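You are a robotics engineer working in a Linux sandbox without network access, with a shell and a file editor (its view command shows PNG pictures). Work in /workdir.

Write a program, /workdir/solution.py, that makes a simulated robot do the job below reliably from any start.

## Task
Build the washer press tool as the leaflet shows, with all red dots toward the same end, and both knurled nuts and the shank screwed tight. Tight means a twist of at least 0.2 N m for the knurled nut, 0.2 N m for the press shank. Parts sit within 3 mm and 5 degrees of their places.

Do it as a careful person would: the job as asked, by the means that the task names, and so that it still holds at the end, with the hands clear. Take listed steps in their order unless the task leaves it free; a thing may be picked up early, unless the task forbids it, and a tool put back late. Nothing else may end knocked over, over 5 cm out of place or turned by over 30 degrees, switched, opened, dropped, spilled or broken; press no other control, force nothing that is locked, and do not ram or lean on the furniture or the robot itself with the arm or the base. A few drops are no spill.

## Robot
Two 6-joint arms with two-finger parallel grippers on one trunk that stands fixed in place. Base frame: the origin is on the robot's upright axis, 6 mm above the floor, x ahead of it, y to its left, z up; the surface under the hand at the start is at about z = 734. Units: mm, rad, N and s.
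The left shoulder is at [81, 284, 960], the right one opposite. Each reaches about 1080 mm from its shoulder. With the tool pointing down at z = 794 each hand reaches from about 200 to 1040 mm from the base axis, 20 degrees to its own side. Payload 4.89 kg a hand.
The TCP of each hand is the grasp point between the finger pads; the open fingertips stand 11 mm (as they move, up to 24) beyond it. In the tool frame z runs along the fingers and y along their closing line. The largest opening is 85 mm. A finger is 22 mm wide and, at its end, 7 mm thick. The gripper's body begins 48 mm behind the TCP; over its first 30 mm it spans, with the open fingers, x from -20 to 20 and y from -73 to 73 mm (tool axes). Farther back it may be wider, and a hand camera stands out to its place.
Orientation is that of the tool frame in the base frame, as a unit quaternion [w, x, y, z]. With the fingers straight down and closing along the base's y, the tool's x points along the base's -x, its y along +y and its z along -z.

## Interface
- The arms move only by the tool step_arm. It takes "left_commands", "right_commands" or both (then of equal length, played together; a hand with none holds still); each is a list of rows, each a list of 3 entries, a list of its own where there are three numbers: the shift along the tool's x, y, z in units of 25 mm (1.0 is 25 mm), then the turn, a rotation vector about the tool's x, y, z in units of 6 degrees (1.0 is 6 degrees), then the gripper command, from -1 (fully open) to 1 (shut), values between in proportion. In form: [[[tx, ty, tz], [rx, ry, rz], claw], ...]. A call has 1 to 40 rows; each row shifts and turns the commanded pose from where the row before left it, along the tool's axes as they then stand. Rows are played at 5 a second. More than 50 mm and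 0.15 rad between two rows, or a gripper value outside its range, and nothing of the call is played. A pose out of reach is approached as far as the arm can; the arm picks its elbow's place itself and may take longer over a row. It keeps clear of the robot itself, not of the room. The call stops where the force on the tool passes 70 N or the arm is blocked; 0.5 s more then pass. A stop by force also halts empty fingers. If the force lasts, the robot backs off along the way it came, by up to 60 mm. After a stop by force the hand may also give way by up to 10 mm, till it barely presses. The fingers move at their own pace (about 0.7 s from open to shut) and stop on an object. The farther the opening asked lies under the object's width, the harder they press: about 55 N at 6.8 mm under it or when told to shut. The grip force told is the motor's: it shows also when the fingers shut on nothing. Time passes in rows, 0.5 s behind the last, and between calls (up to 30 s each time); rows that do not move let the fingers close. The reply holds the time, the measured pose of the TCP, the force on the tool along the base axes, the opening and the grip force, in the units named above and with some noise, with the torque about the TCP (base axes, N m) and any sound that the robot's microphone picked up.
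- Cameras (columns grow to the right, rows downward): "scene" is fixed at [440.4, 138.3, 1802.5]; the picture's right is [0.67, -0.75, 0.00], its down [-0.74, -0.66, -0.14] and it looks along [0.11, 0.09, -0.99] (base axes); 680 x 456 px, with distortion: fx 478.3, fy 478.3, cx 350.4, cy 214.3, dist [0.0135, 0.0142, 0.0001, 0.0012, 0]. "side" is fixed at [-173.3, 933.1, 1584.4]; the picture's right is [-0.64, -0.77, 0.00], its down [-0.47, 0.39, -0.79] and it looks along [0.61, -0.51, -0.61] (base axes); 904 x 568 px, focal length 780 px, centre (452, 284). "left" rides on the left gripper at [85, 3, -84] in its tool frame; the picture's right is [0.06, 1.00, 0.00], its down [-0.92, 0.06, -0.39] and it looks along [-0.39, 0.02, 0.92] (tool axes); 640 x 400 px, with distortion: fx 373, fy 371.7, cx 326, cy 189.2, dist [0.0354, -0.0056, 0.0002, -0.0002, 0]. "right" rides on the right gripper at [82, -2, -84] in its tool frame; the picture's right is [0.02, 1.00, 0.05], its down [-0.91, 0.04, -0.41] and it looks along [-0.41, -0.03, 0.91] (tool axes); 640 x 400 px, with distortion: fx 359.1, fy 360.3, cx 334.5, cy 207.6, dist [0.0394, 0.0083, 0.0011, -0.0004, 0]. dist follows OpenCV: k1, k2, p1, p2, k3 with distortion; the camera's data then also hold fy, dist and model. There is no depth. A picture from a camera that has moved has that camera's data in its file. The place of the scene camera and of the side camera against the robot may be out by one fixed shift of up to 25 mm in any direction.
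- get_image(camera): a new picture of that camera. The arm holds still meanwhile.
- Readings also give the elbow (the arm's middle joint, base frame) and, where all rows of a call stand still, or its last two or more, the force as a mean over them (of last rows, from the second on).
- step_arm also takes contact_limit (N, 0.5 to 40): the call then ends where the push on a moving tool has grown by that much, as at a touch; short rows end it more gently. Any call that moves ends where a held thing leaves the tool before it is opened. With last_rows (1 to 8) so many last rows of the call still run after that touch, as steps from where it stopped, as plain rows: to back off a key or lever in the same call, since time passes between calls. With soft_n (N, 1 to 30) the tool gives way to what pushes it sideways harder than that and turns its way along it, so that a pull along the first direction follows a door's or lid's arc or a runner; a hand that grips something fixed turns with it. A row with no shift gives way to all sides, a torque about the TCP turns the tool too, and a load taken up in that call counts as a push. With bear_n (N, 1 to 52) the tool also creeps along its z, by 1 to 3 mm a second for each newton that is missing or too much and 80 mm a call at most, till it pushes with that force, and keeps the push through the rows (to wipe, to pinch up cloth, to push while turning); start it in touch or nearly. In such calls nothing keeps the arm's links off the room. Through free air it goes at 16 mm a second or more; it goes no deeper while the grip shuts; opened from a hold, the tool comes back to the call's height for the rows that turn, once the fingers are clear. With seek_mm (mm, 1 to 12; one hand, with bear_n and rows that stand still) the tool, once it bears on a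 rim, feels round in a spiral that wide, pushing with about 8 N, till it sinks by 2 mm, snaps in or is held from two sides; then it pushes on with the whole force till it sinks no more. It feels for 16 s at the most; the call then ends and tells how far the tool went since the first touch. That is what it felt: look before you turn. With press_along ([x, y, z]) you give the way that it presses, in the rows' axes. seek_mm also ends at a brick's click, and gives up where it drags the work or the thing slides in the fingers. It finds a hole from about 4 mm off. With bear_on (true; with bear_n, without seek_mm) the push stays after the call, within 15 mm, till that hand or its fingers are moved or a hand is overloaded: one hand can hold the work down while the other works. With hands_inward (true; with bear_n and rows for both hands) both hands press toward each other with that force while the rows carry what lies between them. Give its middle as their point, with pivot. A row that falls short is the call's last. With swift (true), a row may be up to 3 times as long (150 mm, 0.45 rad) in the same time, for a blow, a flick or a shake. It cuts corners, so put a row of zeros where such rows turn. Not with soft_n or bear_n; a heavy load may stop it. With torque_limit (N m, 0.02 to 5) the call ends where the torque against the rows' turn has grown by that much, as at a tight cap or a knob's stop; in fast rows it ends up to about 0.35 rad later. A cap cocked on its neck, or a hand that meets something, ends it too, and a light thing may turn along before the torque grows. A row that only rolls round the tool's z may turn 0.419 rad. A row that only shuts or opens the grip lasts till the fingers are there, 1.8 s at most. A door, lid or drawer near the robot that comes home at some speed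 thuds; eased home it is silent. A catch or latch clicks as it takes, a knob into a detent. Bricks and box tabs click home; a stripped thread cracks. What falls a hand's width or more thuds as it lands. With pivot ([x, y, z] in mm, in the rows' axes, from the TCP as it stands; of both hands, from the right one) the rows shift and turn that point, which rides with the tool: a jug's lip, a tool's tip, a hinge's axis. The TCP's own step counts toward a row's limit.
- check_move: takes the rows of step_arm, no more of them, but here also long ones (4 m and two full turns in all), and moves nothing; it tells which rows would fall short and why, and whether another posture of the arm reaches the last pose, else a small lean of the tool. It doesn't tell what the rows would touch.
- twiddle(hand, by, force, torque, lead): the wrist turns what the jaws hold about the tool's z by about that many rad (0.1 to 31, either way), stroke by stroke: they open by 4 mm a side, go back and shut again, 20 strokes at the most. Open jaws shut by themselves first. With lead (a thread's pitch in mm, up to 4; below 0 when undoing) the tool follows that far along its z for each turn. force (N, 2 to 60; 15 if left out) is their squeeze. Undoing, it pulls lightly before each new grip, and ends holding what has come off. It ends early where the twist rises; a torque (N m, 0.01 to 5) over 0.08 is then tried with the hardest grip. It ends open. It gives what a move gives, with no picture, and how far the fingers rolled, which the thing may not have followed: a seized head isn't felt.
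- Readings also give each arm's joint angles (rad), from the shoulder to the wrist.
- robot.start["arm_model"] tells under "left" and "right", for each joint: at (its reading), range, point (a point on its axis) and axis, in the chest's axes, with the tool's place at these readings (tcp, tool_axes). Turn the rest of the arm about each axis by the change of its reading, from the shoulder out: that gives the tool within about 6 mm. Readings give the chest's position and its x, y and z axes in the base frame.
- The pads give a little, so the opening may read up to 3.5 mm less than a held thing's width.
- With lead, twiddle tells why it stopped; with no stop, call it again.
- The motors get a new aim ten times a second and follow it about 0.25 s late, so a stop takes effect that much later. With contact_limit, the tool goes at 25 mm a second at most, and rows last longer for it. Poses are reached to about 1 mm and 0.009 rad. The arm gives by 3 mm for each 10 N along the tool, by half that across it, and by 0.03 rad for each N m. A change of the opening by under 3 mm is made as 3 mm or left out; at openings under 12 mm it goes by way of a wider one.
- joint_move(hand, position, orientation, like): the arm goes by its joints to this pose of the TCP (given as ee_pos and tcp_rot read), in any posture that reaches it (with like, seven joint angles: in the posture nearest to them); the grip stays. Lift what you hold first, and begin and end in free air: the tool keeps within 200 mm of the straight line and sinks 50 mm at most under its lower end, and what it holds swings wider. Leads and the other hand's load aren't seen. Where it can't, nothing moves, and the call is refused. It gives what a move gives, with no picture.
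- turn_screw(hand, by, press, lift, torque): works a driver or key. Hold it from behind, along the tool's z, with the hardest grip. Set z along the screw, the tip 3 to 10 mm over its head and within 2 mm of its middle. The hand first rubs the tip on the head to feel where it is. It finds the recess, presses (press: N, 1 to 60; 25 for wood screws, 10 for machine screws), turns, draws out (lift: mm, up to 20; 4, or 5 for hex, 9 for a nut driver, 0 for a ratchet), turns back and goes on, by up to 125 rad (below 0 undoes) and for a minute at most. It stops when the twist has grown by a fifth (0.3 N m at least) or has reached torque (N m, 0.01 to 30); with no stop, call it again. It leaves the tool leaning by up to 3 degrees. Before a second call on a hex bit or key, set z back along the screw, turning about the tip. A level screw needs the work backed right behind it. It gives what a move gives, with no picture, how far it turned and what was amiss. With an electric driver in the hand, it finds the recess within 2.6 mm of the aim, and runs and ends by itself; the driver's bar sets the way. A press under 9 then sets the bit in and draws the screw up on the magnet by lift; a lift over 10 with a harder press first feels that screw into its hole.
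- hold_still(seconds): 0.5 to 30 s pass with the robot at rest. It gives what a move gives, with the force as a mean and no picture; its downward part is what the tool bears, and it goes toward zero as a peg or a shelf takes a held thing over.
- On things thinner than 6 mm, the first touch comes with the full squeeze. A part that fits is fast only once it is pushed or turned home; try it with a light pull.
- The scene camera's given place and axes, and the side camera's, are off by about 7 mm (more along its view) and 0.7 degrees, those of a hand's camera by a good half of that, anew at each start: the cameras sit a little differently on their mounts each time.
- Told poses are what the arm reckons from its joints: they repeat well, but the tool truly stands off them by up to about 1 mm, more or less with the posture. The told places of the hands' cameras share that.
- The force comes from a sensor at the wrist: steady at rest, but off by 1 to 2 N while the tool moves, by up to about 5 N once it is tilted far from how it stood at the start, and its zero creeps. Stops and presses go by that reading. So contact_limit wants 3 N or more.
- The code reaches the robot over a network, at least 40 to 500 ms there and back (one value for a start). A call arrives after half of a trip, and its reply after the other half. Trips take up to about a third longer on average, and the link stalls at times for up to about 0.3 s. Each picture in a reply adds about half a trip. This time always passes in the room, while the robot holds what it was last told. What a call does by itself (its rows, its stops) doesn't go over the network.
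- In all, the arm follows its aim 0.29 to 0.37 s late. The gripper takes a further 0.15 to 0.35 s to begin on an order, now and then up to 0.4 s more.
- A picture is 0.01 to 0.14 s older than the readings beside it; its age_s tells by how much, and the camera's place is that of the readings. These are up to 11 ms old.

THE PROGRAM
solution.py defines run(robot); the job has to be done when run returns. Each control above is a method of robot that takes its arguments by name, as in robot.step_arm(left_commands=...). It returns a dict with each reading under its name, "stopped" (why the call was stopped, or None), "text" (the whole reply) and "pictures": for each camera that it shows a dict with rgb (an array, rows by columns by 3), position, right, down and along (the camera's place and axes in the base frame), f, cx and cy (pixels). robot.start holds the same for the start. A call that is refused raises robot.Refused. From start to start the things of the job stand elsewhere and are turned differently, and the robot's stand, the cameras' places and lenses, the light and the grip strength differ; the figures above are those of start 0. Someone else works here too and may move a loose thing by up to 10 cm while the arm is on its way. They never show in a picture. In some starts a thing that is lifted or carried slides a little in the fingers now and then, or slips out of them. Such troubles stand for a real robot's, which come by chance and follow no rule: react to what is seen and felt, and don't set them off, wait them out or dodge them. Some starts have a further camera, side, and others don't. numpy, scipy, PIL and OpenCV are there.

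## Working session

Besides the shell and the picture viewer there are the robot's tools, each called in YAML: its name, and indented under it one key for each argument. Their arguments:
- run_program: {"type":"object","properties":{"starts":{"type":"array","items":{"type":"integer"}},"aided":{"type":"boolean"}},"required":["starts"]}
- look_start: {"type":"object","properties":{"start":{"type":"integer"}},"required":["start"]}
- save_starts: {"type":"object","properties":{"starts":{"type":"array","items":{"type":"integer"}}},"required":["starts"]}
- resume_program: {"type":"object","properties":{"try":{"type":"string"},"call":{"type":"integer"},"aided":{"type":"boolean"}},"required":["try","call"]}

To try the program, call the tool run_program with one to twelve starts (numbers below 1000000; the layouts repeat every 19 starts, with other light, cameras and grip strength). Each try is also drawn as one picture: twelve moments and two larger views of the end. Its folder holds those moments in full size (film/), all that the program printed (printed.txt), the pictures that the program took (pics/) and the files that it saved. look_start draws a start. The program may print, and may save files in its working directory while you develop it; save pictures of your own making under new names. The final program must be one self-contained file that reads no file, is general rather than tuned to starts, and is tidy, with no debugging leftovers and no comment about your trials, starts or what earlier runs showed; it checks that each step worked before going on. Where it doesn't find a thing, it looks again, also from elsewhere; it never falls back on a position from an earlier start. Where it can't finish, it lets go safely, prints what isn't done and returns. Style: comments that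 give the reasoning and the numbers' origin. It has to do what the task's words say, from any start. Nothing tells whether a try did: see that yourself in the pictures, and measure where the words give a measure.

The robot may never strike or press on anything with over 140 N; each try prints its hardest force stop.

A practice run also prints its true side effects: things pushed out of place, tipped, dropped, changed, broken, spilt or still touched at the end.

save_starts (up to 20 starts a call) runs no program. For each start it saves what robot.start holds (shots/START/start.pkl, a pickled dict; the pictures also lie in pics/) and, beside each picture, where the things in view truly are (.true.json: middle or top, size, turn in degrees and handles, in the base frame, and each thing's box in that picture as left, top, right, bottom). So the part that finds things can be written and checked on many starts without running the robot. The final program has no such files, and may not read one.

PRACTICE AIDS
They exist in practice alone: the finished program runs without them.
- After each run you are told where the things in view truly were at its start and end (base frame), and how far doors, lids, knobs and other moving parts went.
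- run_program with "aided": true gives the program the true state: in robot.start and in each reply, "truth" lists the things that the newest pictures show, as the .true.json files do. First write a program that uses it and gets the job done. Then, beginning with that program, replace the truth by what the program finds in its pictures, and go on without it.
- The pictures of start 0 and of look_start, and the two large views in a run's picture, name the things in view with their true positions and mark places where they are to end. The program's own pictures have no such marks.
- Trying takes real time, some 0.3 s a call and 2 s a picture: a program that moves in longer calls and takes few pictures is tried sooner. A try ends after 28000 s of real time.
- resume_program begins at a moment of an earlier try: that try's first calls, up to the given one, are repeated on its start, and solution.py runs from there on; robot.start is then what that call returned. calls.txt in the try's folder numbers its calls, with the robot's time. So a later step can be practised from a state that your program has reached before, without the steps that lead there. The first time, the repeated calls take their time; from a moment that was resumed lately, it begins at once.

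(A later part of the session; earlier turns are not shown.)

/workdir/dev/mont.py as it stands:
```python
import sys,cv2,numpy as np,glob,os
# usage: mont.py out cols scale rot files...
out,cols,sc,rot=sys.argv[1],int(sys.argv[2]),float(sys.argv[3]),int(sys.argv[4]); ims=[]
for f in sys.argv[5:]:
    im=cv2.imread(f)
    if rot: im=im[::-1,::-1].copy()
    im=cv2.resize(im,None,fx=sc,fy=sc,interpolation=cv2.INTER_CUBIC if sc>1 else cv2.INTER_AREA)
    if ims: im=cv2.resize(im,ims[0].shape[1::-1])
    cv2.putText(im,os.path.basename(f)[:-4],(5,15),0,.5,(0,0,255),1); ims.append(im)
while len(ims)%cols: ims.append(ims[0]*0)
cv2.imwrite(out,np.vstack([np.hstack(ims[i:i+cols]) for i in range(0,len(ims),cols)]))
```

View /workdir/dev/a.png

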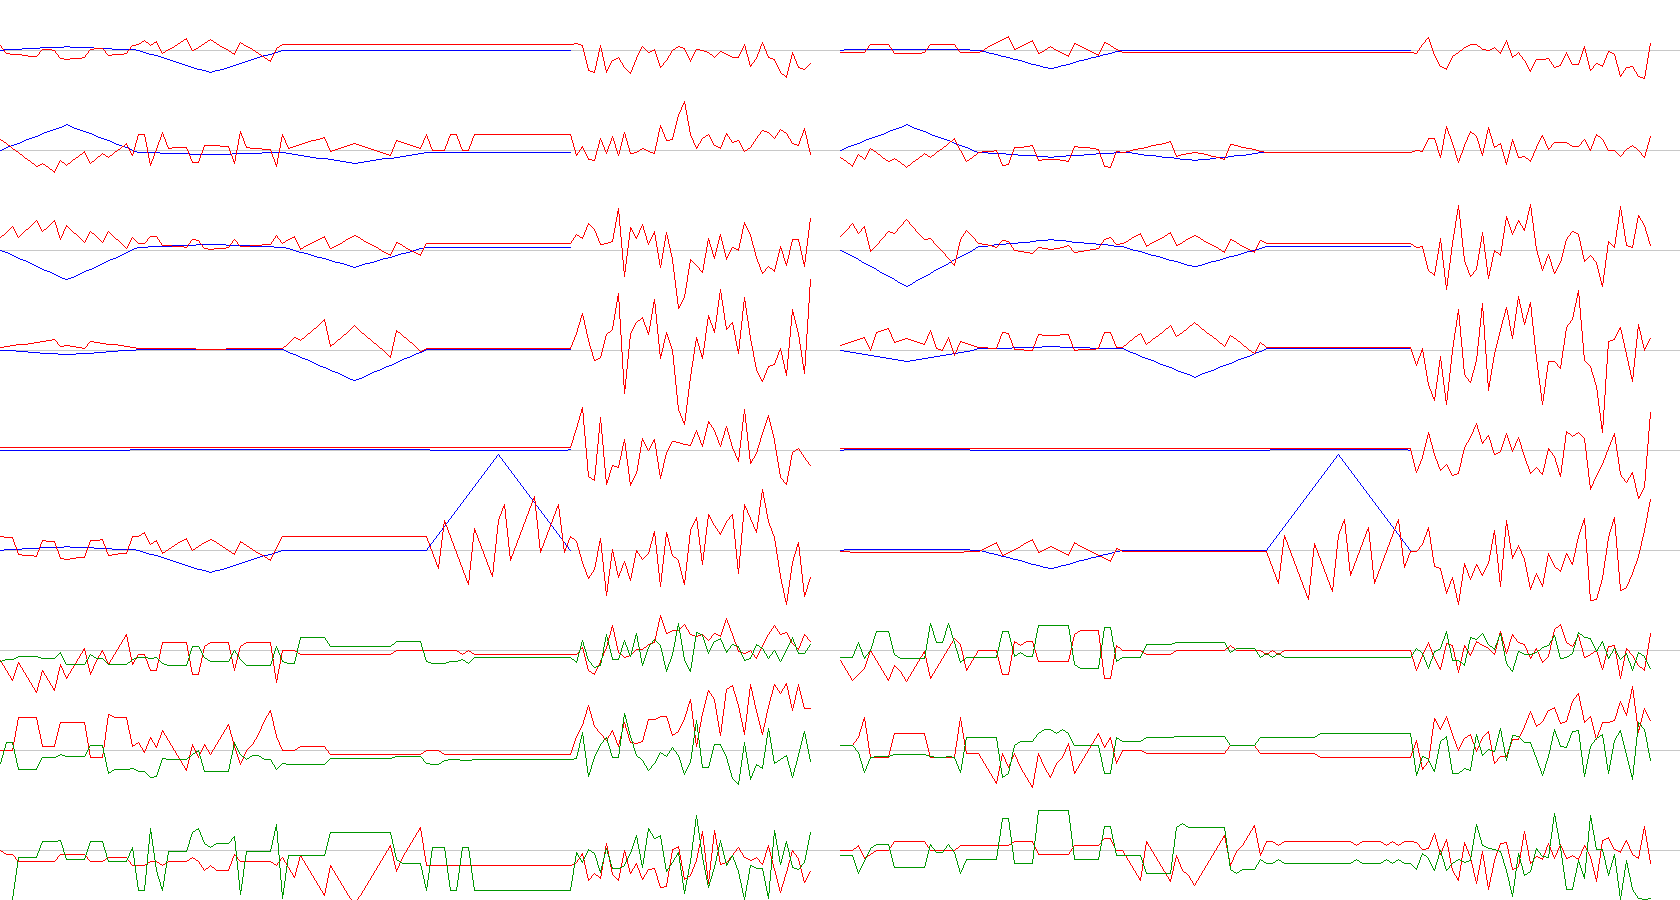

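```bash
cd /workdir; python3 - <<'EOF'
import pickle,glob,numpy as np
from scipy.spatial.transform import Rotation as Rot
np.set_printoptions(precision=2,suppress=True,linewidth=200)
log,m=pickle.load(open('runs/004_start0/log.pkl','rb'))
for k in range(3): print([round(log[i][2][k]-log[0][2][k],1) for i in range(24*k,24*k+24)])
for i in list(range(96,108))+list(range(108,136,4)):
    p,R,pm,q,_=log[i]; Rm=Rot.from_quat(q[1:]+q[:1]).as_matrix()
    print(i,(p-log[0][0]).round(),'step %.1f %.3f'%(np.linalg.norm(p-log[i-1][0])/3,Rot.from_matrix(R@log[i-1][1].T).magnitude()/3),pm-p,(Rot.from_matrix(Rm@R.T).as_rotvec()*1000).round())
EOF
```

```text
[0.0, 0.0, 0.0, 0.7, 0.7, 0.7, 0.7, 1.5, 1.5, 1.5, 2.4, 2.3, 2.3, 2.3, 2.3, 1.4, 1.5, 1.5, 0.9, 0.9, 0.9, 0.9, -0.1, -0.1]
[0.2, 0.8, 0.8, 1.5, 1.5, 1.5, 1.5, 1.5, 2.4, 2.3, 2.9, 2.9, 2.9, 2.9, 2.9, 2.1, 1.4, 1.5, 1.4, 1.4, 1.5, 1.5, 0.6, 0.0]
[-0.2, -0.2, 0.6, 0.6, 0.6, 0.6, 0.6, 1.6, 1.6, 1.6, 1.6, 1.6, 1.6, 1.6, 1.6, 1.6, 1.6, 1.6, 0.7, 0.8, 0.8, 0.8, 0.8, -0.4]
96 [ 2. -3. 13.] step 4.4 0.017 [-0.11  0.34 -0.31] [ 4.  1. -1.]
97 [ 6.  0. 11.] step 1.8 0.006 [ 0.07  0.6  -0.1 ] [ 5. -2. -2.]
98 [ 4. -0.  9.] step 0.9 0.001 [-0.5   1.12 -0.75] [-2.  0.  1.]
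99 [4. 1. 9.] step 0.2 0.001 [-0.61  0.6  -0.59] [-5.  2.  1.]
100 [22.  2. -5.] step 7.8 0.028 [-0.28  0.42 -0.72] [3. 1. 2.]
101 [19.  2. -6.] step 1.0 0.003 [0.05 0.25 0.16] [-4. -1. -3.]
102 [18.  2. -5.] step 0.3 0.003 [ 0.61  0.48 -0.62] [-2. -2.  2.]
103 [19.  2. -5.] step 0.3 0.002 [-0.07  0.08 -0.76] [-1. -4. -2.]
104 [55. 28.  2.] step 15.1 0.037 [-0.2   0.68 -0.  ] [-2.  5. -1.]
105 [51. 30.  3.] step 1.4 0.006 [-0.13  0.2  -0.59] [-5. -2. -2.]
106 [51. 28.  5.] step 0.7 0.001 [ 0.    0.17 -0.33] [-3. -1. -1.]
107 [52. 29.  5.] step 0.4 0.002 [ 0.01  0.21 -0.75] [ 2. -1. -2.]
108 [72. 17. 42.] step 14.5 0.047 [ 0.13  0.76 -0.49] [ 1. -0.  1.]
112 [74. 12. 16.] step 9.8 0.048 [0.48 0.35 0.  ] [ 2.  0. -2.]
116 [87. 26. 20.] step 7.7 0.043 [ 0.33  0.09 -0.25] [2. 1. 1.]
120 [ 88.  22. -19.] step 13.1 0.036 [ 0.33  0.35 -0.37] [ 1. -2.  2.]
124 [120.  40.  -1.] step 14.4 0.026 [-0.08  0.38 -0.18] [ 5. -2.  4.]
128 [144.  38. -10.] step 7.5 0.058 [0.38 1.09 0.11] [2. 4. 4.]
132 [143.  29. -30.] step 6.9 0.098 [ 0.17  0.98 -0.02] [ 1. -4.  0.]
```

```bash
cd /workdir; python3 - <<'EOF'
import pickle,glob,numpy as np
from scipy.spatial.transform import Rotation as Rot
np.set_printoptions(precision=2,suppress=True,linewidth=200)
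for s in (0,1):
    log,m=pickle.load(open(f'runs/004_start{s}/log.pkl','rb'))
    P=np.array([l[2] for l in log[96:]])
    g=np.linspace(.45,1.6,20000)
    for k in range(3):
        a=abs(np.exp(2j*np.pi*P[:,k][None]/g[:,None]).mean(1)); print(k,g[a.argmax()].round(3),a.max().round(2),end=' | ')
    print()
    for i in range(0,24): print((np.array(log[i][2])-log[0][0]+[.25,0,0]).round(1),end='')
    print()
    print([round((log[i][4][6]-log[71][4][6])*1000) for i in range(72,96)])
EOF
```

```text
0 0.99 0.4 | 1 0.731 0.38 | 2 0.482 0.4 | 
[0. 0. 0.][ 0.   0.  -0.1][ 0.   0.  -0.1][ 0.7  0.8 -0.3][ 0.7  0.8 -0.3][ 0.7  0.8 -0.3][ 0.7  0.8 -0.3][ 1.5  0.1 -0.3][ 1.5  0.1 -0.3][ 1.5  0.1 -0.3][ 2.4  0.7 -0.1][ 2.3  0.7 -0.1][ 2.3  0.7 -0.1][ 2.3  0.7 -0.1][ 2.3  0.7 -0.1][ 1.4 -0.2 -0.3][ 1.5 -0.2 -0.3][ 1.5 -0.2 -0.3][ 0.9  0.9 -0.2][ 0.9  0.8 -0.2][ 0.9  0.8 -0.2][ 0.9  0.8 -0.2][-0.1  0.1 -0.4][-0.1  0.2 -0.4]
[0, 0, 8, 8, 8, 8, 8, 17, 17, 17, 17, 26, 26, 17, 17, 17, 17, 17, 8, 8, 8, 8, 0, 0]
0 0.798 0.47 | 1 0.872 0.49 | 2 1.512 0.43 | 
[0.  0.1 0. ][0.  0.1 0. ][0.  0.1 0. ][0.4 0.3 0.1][ 0.8  0.8 -0.2][ 1.5 -0.2 -0.1][ 1.5 -0.2  0. ][ 1.5 -0.2  0. ][ 1.5 -0.2  0. ][2.1 0.4 0.2][2.2 0.4 0.2][2.2 0.4 0.2][2.2 0.4 0.2][2.2 0.4 0.2][2.2 0.4 0.2][ 1.3 -0.2  0. ][ 1.3 -0.2  0. ][ 1.3 -0.2  0. ][ 1.3 -0.2  0. ][ 1.3 -0.2  0. ][0.9 0.8 0.1][ 0.  -0.1  0.1][ 0.  -0.1  0.1][ 0.  -0.1  0.1]
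[0, 0, 8, 8, 8, 8, 8, 17, 17, 17, 17, 26, 26, 17, 17, 17, 17, 8, 8, 8, 8, 8, 0, 0]
```

```bash
cd /workdir; python3 - <<'EOF'
import pickle,glob,numpy as np
np.set_printoptions(precision=2,suppress=True,linewidth=200)
for s in (0,1):
    log,m=pickle.load(open(f'runs/004_start{s}/log.pkl','rb'))
    P=np.array([l[2] for l in log[95:]]); D=np.diff(P,axis=0); D=D[np.linalg.norm(D,axis=1)<8]
    th=np.radians(np.arange(0,90,.01))
    for X in (P-P[0],D):
        a=abs(np.exp(2j*np.pi*(np.cos(th)[:,None]*X[:,0]+np.sin(th)[:,None]*X[:,1])).mean(1))+abs(np.exp(2j*np.pi*(-np.sin(th)[:,None]*X[:,0]+np.cos(th)[:,None]*X[:,1])).mean(1))
        print(np.degrees(th[a.argmax()]),a.max()/2, abs(np.exp(2j*np.pi*X[:,2]).mean()))
    print((P[:,2]%1).round(1))
EOF
```

```text
37.11 0.38672907388175626 0.16453308155169896
44.21000000000001 0.4816900918602489 0.125956961123963
[0.  0.9 0.  0.1 0.2 0.2 0.6 0.6 0.6 0.5 0.2 0.2 0.1 0.8 0.4 0.5 0.3 0.4 0.1 0.7 0.5 0.4 0.4 0.1 0.6 0.7 0.2 0.2 0.3 0.4 0.9 0.6 0.6 0.4 0.8 0.4 0.5 0.7 0.  0.7 0.1]
42.83 0.40196421684101546 0.09321055964994011
48.99 0.41839303318273763 0.34326471397009534
[0.7 0.5 0.2 0.  0.3 0.9 0.8 0.8 0.7 0.8 0.7 0.8 0.9 0.4 0.7 0.7 0.5 0.  0.7 0.  0.9 0.6 0.8 0.2 0.  0.3 0.4 0.3 0.1 0.8 0.1 0.1 0.3 0.7 0.4 0.5 0.4 0.7 0.1 0.2 0.4]
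```

```bash
cd /workdir
cat > dev/collect.py <<'EOF'
import numpy as np, cv2, pickle, time
from scipy.spatial.transform import Rotation as Rot
DOWN=np.diag([-1.,1,-1]); Z=np.array([0,0,1.])
def rot(v): return cv2.Rodrigues(np.array(v,float))[0]
def rotvec(R): return Rot.from_matrix(R).as_rotvec()
def unit(v): return v/max(np.linalg.norm(v),1e-9)
def wrap(a): return (a+np.pi)%(2*np.pi)-np.pi
class Arm:
    def __init__(s,robot,h):
        s.r=robot;s.h=h;s.sg=1 if h=='left' else -1;s.base=np.array([60,420*s.sg,959.7]);s.read(robot.start);s.p,s.R=s.mp,s.mR;s.claw=-1
    def read(s,r):
        q=r[s.h+'_tcp_rot'];s.mp=np.array(r[s.h+'_ee_pos']);s.mR=Rot.from_quat(q[1:]+q[:1]).as_matrix();s.w=r[s.h+'_grip_width']
    def ik(s,p,R):
        w=p-242*R[:,2]-s.base; th=np.arctan2(w[1],w[0])+s.sg*np.arcsin(min(1,134.2/np.hypot(*w[:2])))
        lat=np.array([-np.sin(th),np.cos(th),0]); a=unit(np.cross(R[:,2],lat)); e=w-100*a; e-=lat*(e@lat)
        return th,np.linalg.norm(e)
    def split(s,p,R):
        c=np.cross(-Z,R[:,2]); lean=unit(c)*np.arctan2(np.linalg.norm(c),-R[2,2]); Y=rot(-lean)@R@DOWN; th=s.ik(p,R)[0]
        return np.r_[p,lean,th+wrap(np.arctan2(Y[1,0],Y[0,0])-th)]
    def go(s,p,R):
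        p=np.array(p,float);a,b=s.split(s.p,s.R),s.split(p,R)
        n=int(max(1,np.ceil(np.linalg.norm((b-a)[:3])/45),np.ceil(np.linalg.norm((b-a)[3:])/.13)));rows=[]
        for i in range(1,n+1):
            c=a+(b-a)*i/n;Rn=rot(c[3:6])@rot(Z*c[6])@DOWN
            rows.append([(s.R.T@(c[:3]-s.p)/25).tolist(),(rotvec(s.R.T@Rn)/np.radians(6)).tolist(),s.claw]);s.p,s.R=c[:3],Rn
        rows+=[[[0,0,0],[0,0,0],s.claw]]*2
        for i in range(0,len(rows),40):
            r=s.r.step_arm(**{s.h+'_commands':rows[i:i+40]});s.read(r)
            if r['stopped']: break
        if r['stopped'] or np.linalg.norm(s.mp-p)>3: print('off',s.h,(s.mp-p).round(),r['stopped'])
        if r['stopped'] or np.linalg.norm(s.mp-p)>1.5: s.p,s.R=s.mp,s.mR
def run(robot):
    A={h:Arm(robot,h) for h in ('left','right')};data=[]
    def snap(c,tag):
        r=robot.get_image(camera=c);p=dict(r['pictures'][c]);p['tag']=tag;p['cam']=c;p['truth']=r.get('truth')
        if c in A:p['tool']=(A[c].mp,A[c].mR,A[c].w)
        data.append(p);return p
    def park(a): a.go([330,a.sg*620,1050],rot(Z*a.sg*.6)@DOWN)
    for a in A.values(): park(a)
    p=snap('scene','scene');hsv=cv2.cvtColor(p['rgb'],cv2.COLOR_RGB2HSV)
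    m=((hsv[...,0]>102)&(hsv[...,0]<130)&(hsv[...,1]>50)&(hsv[...,2]>40)).astype(np.uint8)
    n,l,st,ce=cv2.connectedComponentsWithStats(cv2.morphologyEx(m,cv2.MORPH_OPEN,np.ones((5,5))));u,v=ce[1+st[1:,4].argmax()]
    ray=p['along']+p['right']*(u-p['cx'])/p['f']+p['down']*(v-p['cy'])/p['f'];B=p['position']+ray*(760-p['position'][2])/ray[2];print(B.round())
    def go(a,p,R):
        p=np.array(p,float);d=unit((p-a.base)*[1,1,0])
        while a.ik(p,R)[1]>795:p-=d*5
        a.go(p,R)
    for a in A.values():
        th=a.ik(B,DOWN)[0];Y=rot(Z*th)
        for yaw,lean,z in ((0,(0,0),150),(1.2,(0,0),170),(2.4,(0,0),150),(1.2,(.4,-.2),170),(0,(0,-.45),170),(-1.2,(-.4,-.2),170),(-2.4,(0,0),150),(-1.2,(0,0),170)):
            R=Y@rot([*lean,0])@rot(Z*yaw)@DOWN
            go(a,B+R[:,2]*z/R[2,2],R);snap(a.h,'calib')
        for i,dy in enumerate((70,210,350,490)):
            for dx in (-190,-50,90)[::1-2*(i%2)]:
                go(a,B+[dx,dy*a.sg,195],DOWN);snap(a.h,'survey')
        park(a)
    for p in data:p['rgb']=cv2.imencode('.png',p['rgb'])[1]
    pickle.dump(data,open('views.pkl','wb'))
EOF
cp dev/collect.py solution.py; df -h /workdir | tail -1
```

```text
/dev/vda        252G  1.5G   80G   2% /
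```

run_program:
  starts: [0,9,16]
  aided: true

```text
start 0: the program ran to its end; ended at 151 s after 85 calls; force stops 0; side effects: none; picture: runs/005_start0/film.png
truly, at the start (base frame, mm): press tool bolster middle [648.0, 178.0, 765.0], turned -94.0 degrees; die plate middle [569.0, 524.0, 762.0], turned -43.0 degrees; stripper plate middle [653.0, 446.0, 760.0], turned 50.0 degrees; punch plate middle [712.0, 583.0, 763.0], turned 131.0 degrees; backing plate middle [442.0, 466.0, 754.0], turned 137.0 degrees; locating dowel middle [592.0, -17.0, 770.0], turned -148.0 degrees; small die ring middle [569.0, -4.0, 753.0], turned 141.0 degrees; strip guide middle [604.0, 401.0, 759.0], turned -43.0 degrees; guide pillar middle [795.0, 27.0, 803.0], turned 144.0 degrees; urethane spring middle [547.0, 209.0, 765.0], turned 67.0 degrees; small punch middle [732.0, -125.0, 778.0], turned 85.0 degrees; locating dowel middle [578.0, -43.0, 770.0], turned 171.0 degrees; large die ring middle [532.0, 75.0, 741.0], turned -24.0 degrees; strip guide middle [571.0, 366.0, 759.0], turned -43.0 degrees; guide pillar middle [804.0, -13.0, 803.0], turned -23.0 degrees; urethane spring middle [746.0, -34.0, 777.0], turned -145.0 degrees
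truly, at the end (base frame, mm): press tool bolster middle [648.0, 178.0, 765.0], turned -94.0 degrees; die plate middle [569.0, 524.0, 762.0], turned -43.0 degrees; stripper plate middle [653.0, 446.0, 760.0], turned 50.0 degrees; punch plate middle [712.0, 583.0, 763.0], turned 131.0 degrees; backing plate middle [442.0, 466.0, 754.0], turned 137.0 degrees; locating dowel middle [592.0, -17.0, 770.0], turned -148.0 degrees; small die ring middle [569.0, -4.0, 753.0], turned 141.0 degrees; strip guide middle [604.0, 401.0, 759.0], turned -43.0 degrees; guide pillar middle [795.0, 27.0, 803.0], turned 144.0 degrees; urethane spring middle [547.0, 209.0, 765.0], turned 67.0 degrees; small punch middle [732.0, -125.0, 778.0], turned 85.0 degrees; locating dowel middle [578.0, -43.0, 770.0], turned 171.0 degrees; large die ring middle [532.0, 75.0, 741.0], turned -24.0 degrees; strip guide middle [571.0, 366.0, 759.0], turned -43.0 degrees; guide pillar middle [804.0, -13.0, 803.0], turned -23.0 degrees; urethane spring middle [746.0, -34.0, 777.0], turned -145.0 degrees
[669. 183. 760.]

start 9: the program ran to its end; ended at 125 s after 85 calls; force stops 0; side effects: none; picture: runs/005_start9/film.png
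truly, at the start (base frame, mm): press tool bolster middle [733.0, -195.0, 776.0], turned -142.0 degrees; die plate middle [735.0, 70.0, 775.0], turned -61.0 degrees; stripper plate middle [755.0, 185.0, 773.0], turned 107.0 degrees; punch plate middle [891.0, 139.0, 777.0], turned 84.0 degrees; backing plate middle [575.0, -37.0, 755.0], turned 32.0 degrees; locating dowel middle [524.0, -404.0, 780.0], turned 111.0 degrees; small die ring middle [605.0, -181.0, 754.0], turned -118.0 degrees; strip guide middle [665.0, 84.0, 772.0], turned -104.0 degrees; guide pillar middle [696.0, -432.0, 810.0], turned 131.0 degrees; urethane spring middle [538.0, -610.0, 776.0], turned 107.0 degrees; small punch middle [647.0, -521.0, 788.0], turned -96.0 degrees; locating dowel middle [490.0, -438.0, 780.0], turned 176.0 degrees; large die ring middle [494.0, -664.0, 754.0], turned 94.0 degrees; strip guide middle [617.0, 96.0, 772.0], turned -104.0 degrees; guide pillar middle [685.0, -467.0, 810.0], turned -47.0 degrees; urethane spring middle [639.0, -442.0, 787.0], turned -90.0 degrees
truly, at the end (base frame, mm): press tool bolster middle [733.0, -195.0, 776.0], turned -142.0 degrees; die plate middle [735.0, 70.0, 775.0], turned -61.0 degrees; stripper plate middle [755.0, 185.0, 773.0], turned 107.0 degrees; punch plate middle [891.0, 139.0, 777.0], turned 84.0 degrees; backing plate middle [575.0, -37.0, 755.0], turned 32.0 degrees; locating dowel middle [524.0, -404.0, 780.0], turned 111.0 degrees; small die ring middle [605.0, -181.0, 754.0], turned -118.0 degrees; strip guide middle [665.0, 84.0, 772.0], turned -104.0 degrees; guide pillar middle [696.0, -432.0, 810.0], turned 131.0 degrees; urethane spring middle [538.0, -610.0, 776.0], turned 107.0 degrees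; small punch middle [647.0, -521.0, 788.0], turned -96.0 degrees; locating dowel middle [490.0, -438.0, 780.0], turned 176.0 degrees; large die ring middle [494.0, -664.0, 754.0], turned 94.0 degrees; strip guide middle [617.0, 96.0, 772.0], turned -104.0 degrees; guide pillar middle [685.0, -467.0, 810.0], turned -47.0 degrees; urethane spring middle [639.0, -442.0, 787.0], turned -90.0 degrees
[ 740. -193.  760.]

start 16: the program ran to its end; ended at 133 s after 85 calls; force stops 0; side effects: none; picture: runs/005_start16/film.png
truly, at the start (base frame, mm): press tool bolster middle [858.0, 21.0, 766.0], turned -83.0 degrees; die plate middle [781.0, 353.0, 761.0], turned -88.0 degrees; stripper plate middle [786.0, 237.0, 759.0], turned -88.0 degrees; punch plate middle [939.0, 352.0, 764.0], turned -73.0 degrees; backing plate middle [659.0, 418.0, 751.0], turned 48.0 degrees; locating dowel middle [727.0, -214.0, 771.0], turned 153.0 degrees; small die ring middle [755.0, 32.0, 742.0], turned -147.0 degrees; strip guide middle [713.0, 256.0, 758.0], turned 89.0 degrees; guide pillar middle [958.0, -198.0, 803.0], turned -49.0 degrees; urethane spring middle [875.0, -414.0, 778.0], turned -170.0 degrees; small punch middle [902.0, -358.0, 779.0], turned 148.0 degrees; locating dowel middle [725.0, -282.0, 771.0], turned -158.0 degrees; large die ring middle [838.0, -404.0, 754.0], turned -156.0 degrees; strip guide middle [662.0, 238.0, 758.0], turned -88.0 degrees; guide pillar middle [971.0, -276.0, 803.0], turned -97.0 degrees; urethane spring middle [856.0, -299.0, 778.0], turned 163.0 degrees
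truly, at the end (base frame, mm): press tool bolster middle [858.0, 21.0, 766.0], turned -83.0 degrees; die plate middle [781.0, 353.0, 761.0], turned -88.0 degrees; stripper plate middle [786.0, 237.0, 759.0], turned -88.0 degrees; punch plate middle [939.0, 352.0, 764.0], turned -73.0 degrees; backing plate middle [659.0, 418.0, 751.0], turned 48.0 degrees; locating dowel middle [727.0, -214.0, 771.0], turned 153.0 degrees; small die ring middle [755.0, 32.0, 742.0], turned -147.0 degrees; strip guide middle [713.0, 256.0, 758.0], turned 89.0 degrees; guide pillar middle [958.0, -198.0, 803.0], turned -49.0 degrees; urethane spring middle [875.0, -414.0, 778.0], turned -170.0 degrees; small punch middle [902.0, -358.0, 779.0], turned 148.0 degrees; locating dowel middle [725.0, -282.0, 771.0], turned -158.0 degrees; large die ring middle [838.0, -404.0, 754.0], turned -156.0 degrees; strip guide middle [662.0, 238.0, 758.0], turned -88.0 degrees; guide pillar middle [971.0, -276.0, 803.0], turned -97.0 degrees; urethane spring middle [856.0, -299.0, 778.0], turned 163.0 degrees
[866.  24. 760.]
```

```bash
cd /workdir; f=($(ls runs/005_start16/pics/*.png | grep -v 000_)); python3 dev/mont.py dev/a.jpg 7 .42 1 ${f[@]:1} ${f[0]}
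```

```text
(no output)
```

View /workdir/dev/a.jpg

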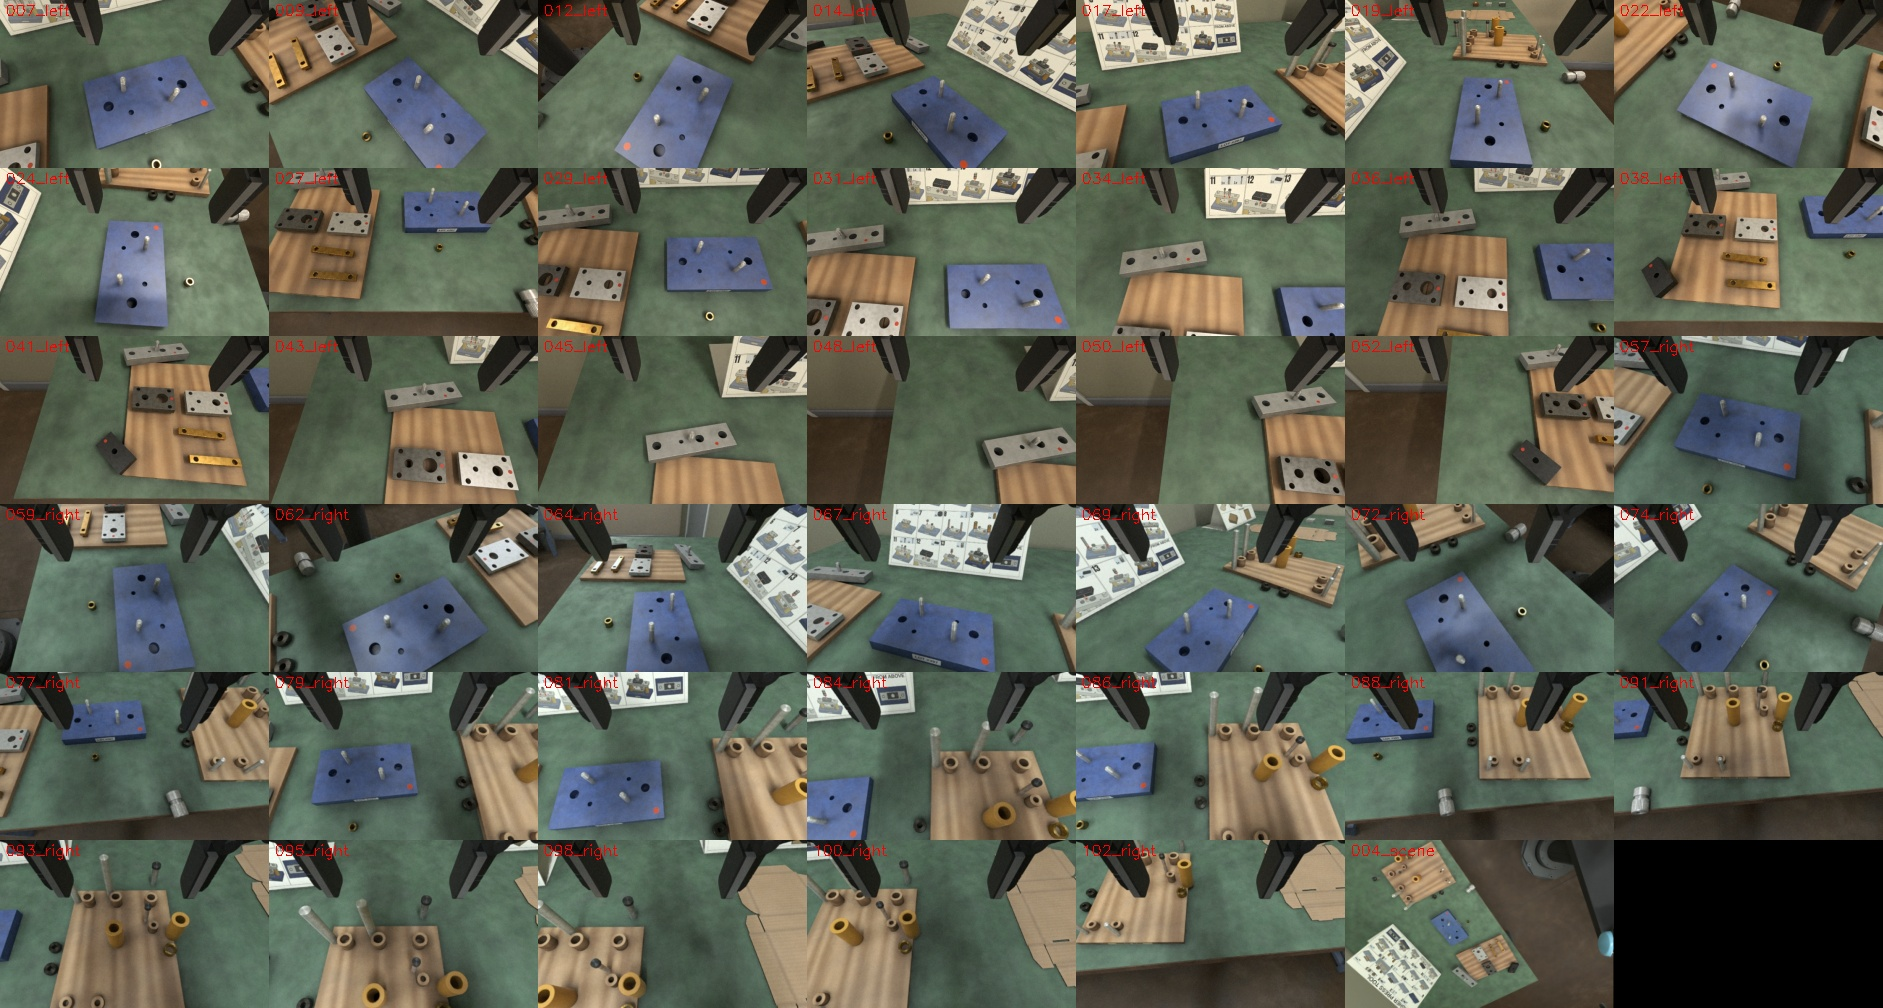

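```bash
cd /workdir; python3 - <<'EOF'
s=open('dev/collect.py').read()
s=s.replace("    def go(a,p,R):\n        p=np","""    gx,gy=np.meshgrid(np.arange(200,1100,4.),B[1]+np.arange(-500,500,8.));P=np.stack([gx,gy,gx*0+740],-1)-p['position']
    mu,mv=[(P@p[k]/(P@p['along'])*p['f']+p[c]).astype(np.float32) for k,c in (('right','cx'),('down','cy'))]
    o=cv2.blur(cv2.remap(p['rgb'],mu,mv,1).astype(np.float32),(3,3))+4;g=((o[...,1]>1.06*o[...,0])&(o[...,1]>1.03*o[...,2])).astype(np.uint8)
    n,l,st,ce=cv2.connectedComponentsWithStats(cv2.morphologyEx(g,cv2.MORPH_OPEN,np.ones((5,5))));g=l==1+st[1:,4].argmax()
    ex,ey=gx[0][g.argmax(1)][g.any(1)],gy[g.any(1),0]
    _,an,off=max(((abs(ex*np.cos(t)+ey*np.sin(t)-d)<5).sum(),t,d) for t in np.arange(-.8,.8,.01) for d in (ex*np.cos(t)+ey*np.sin(t))[::4])
    F=rot(Z*an);O=B-F[:,0]*(B@F[:,0]-off);print(round(np.degrees(an)),round(B@F[:,0]-off))
    def go(a,p,R):
        p=np""")
s=s.replace("for dx in (-190,-50,90)","for dx in (40,175,310)").replace("go(a,B+[dx,dy*a.sg,195],DOWN)","go(a,O+F@[dx,dy*a.sg,195],F@DOWN)")
open('dev/collect.py','w').write(s)
EOF
cp dev/collect.py solution.py
```

```text
(no output)
```

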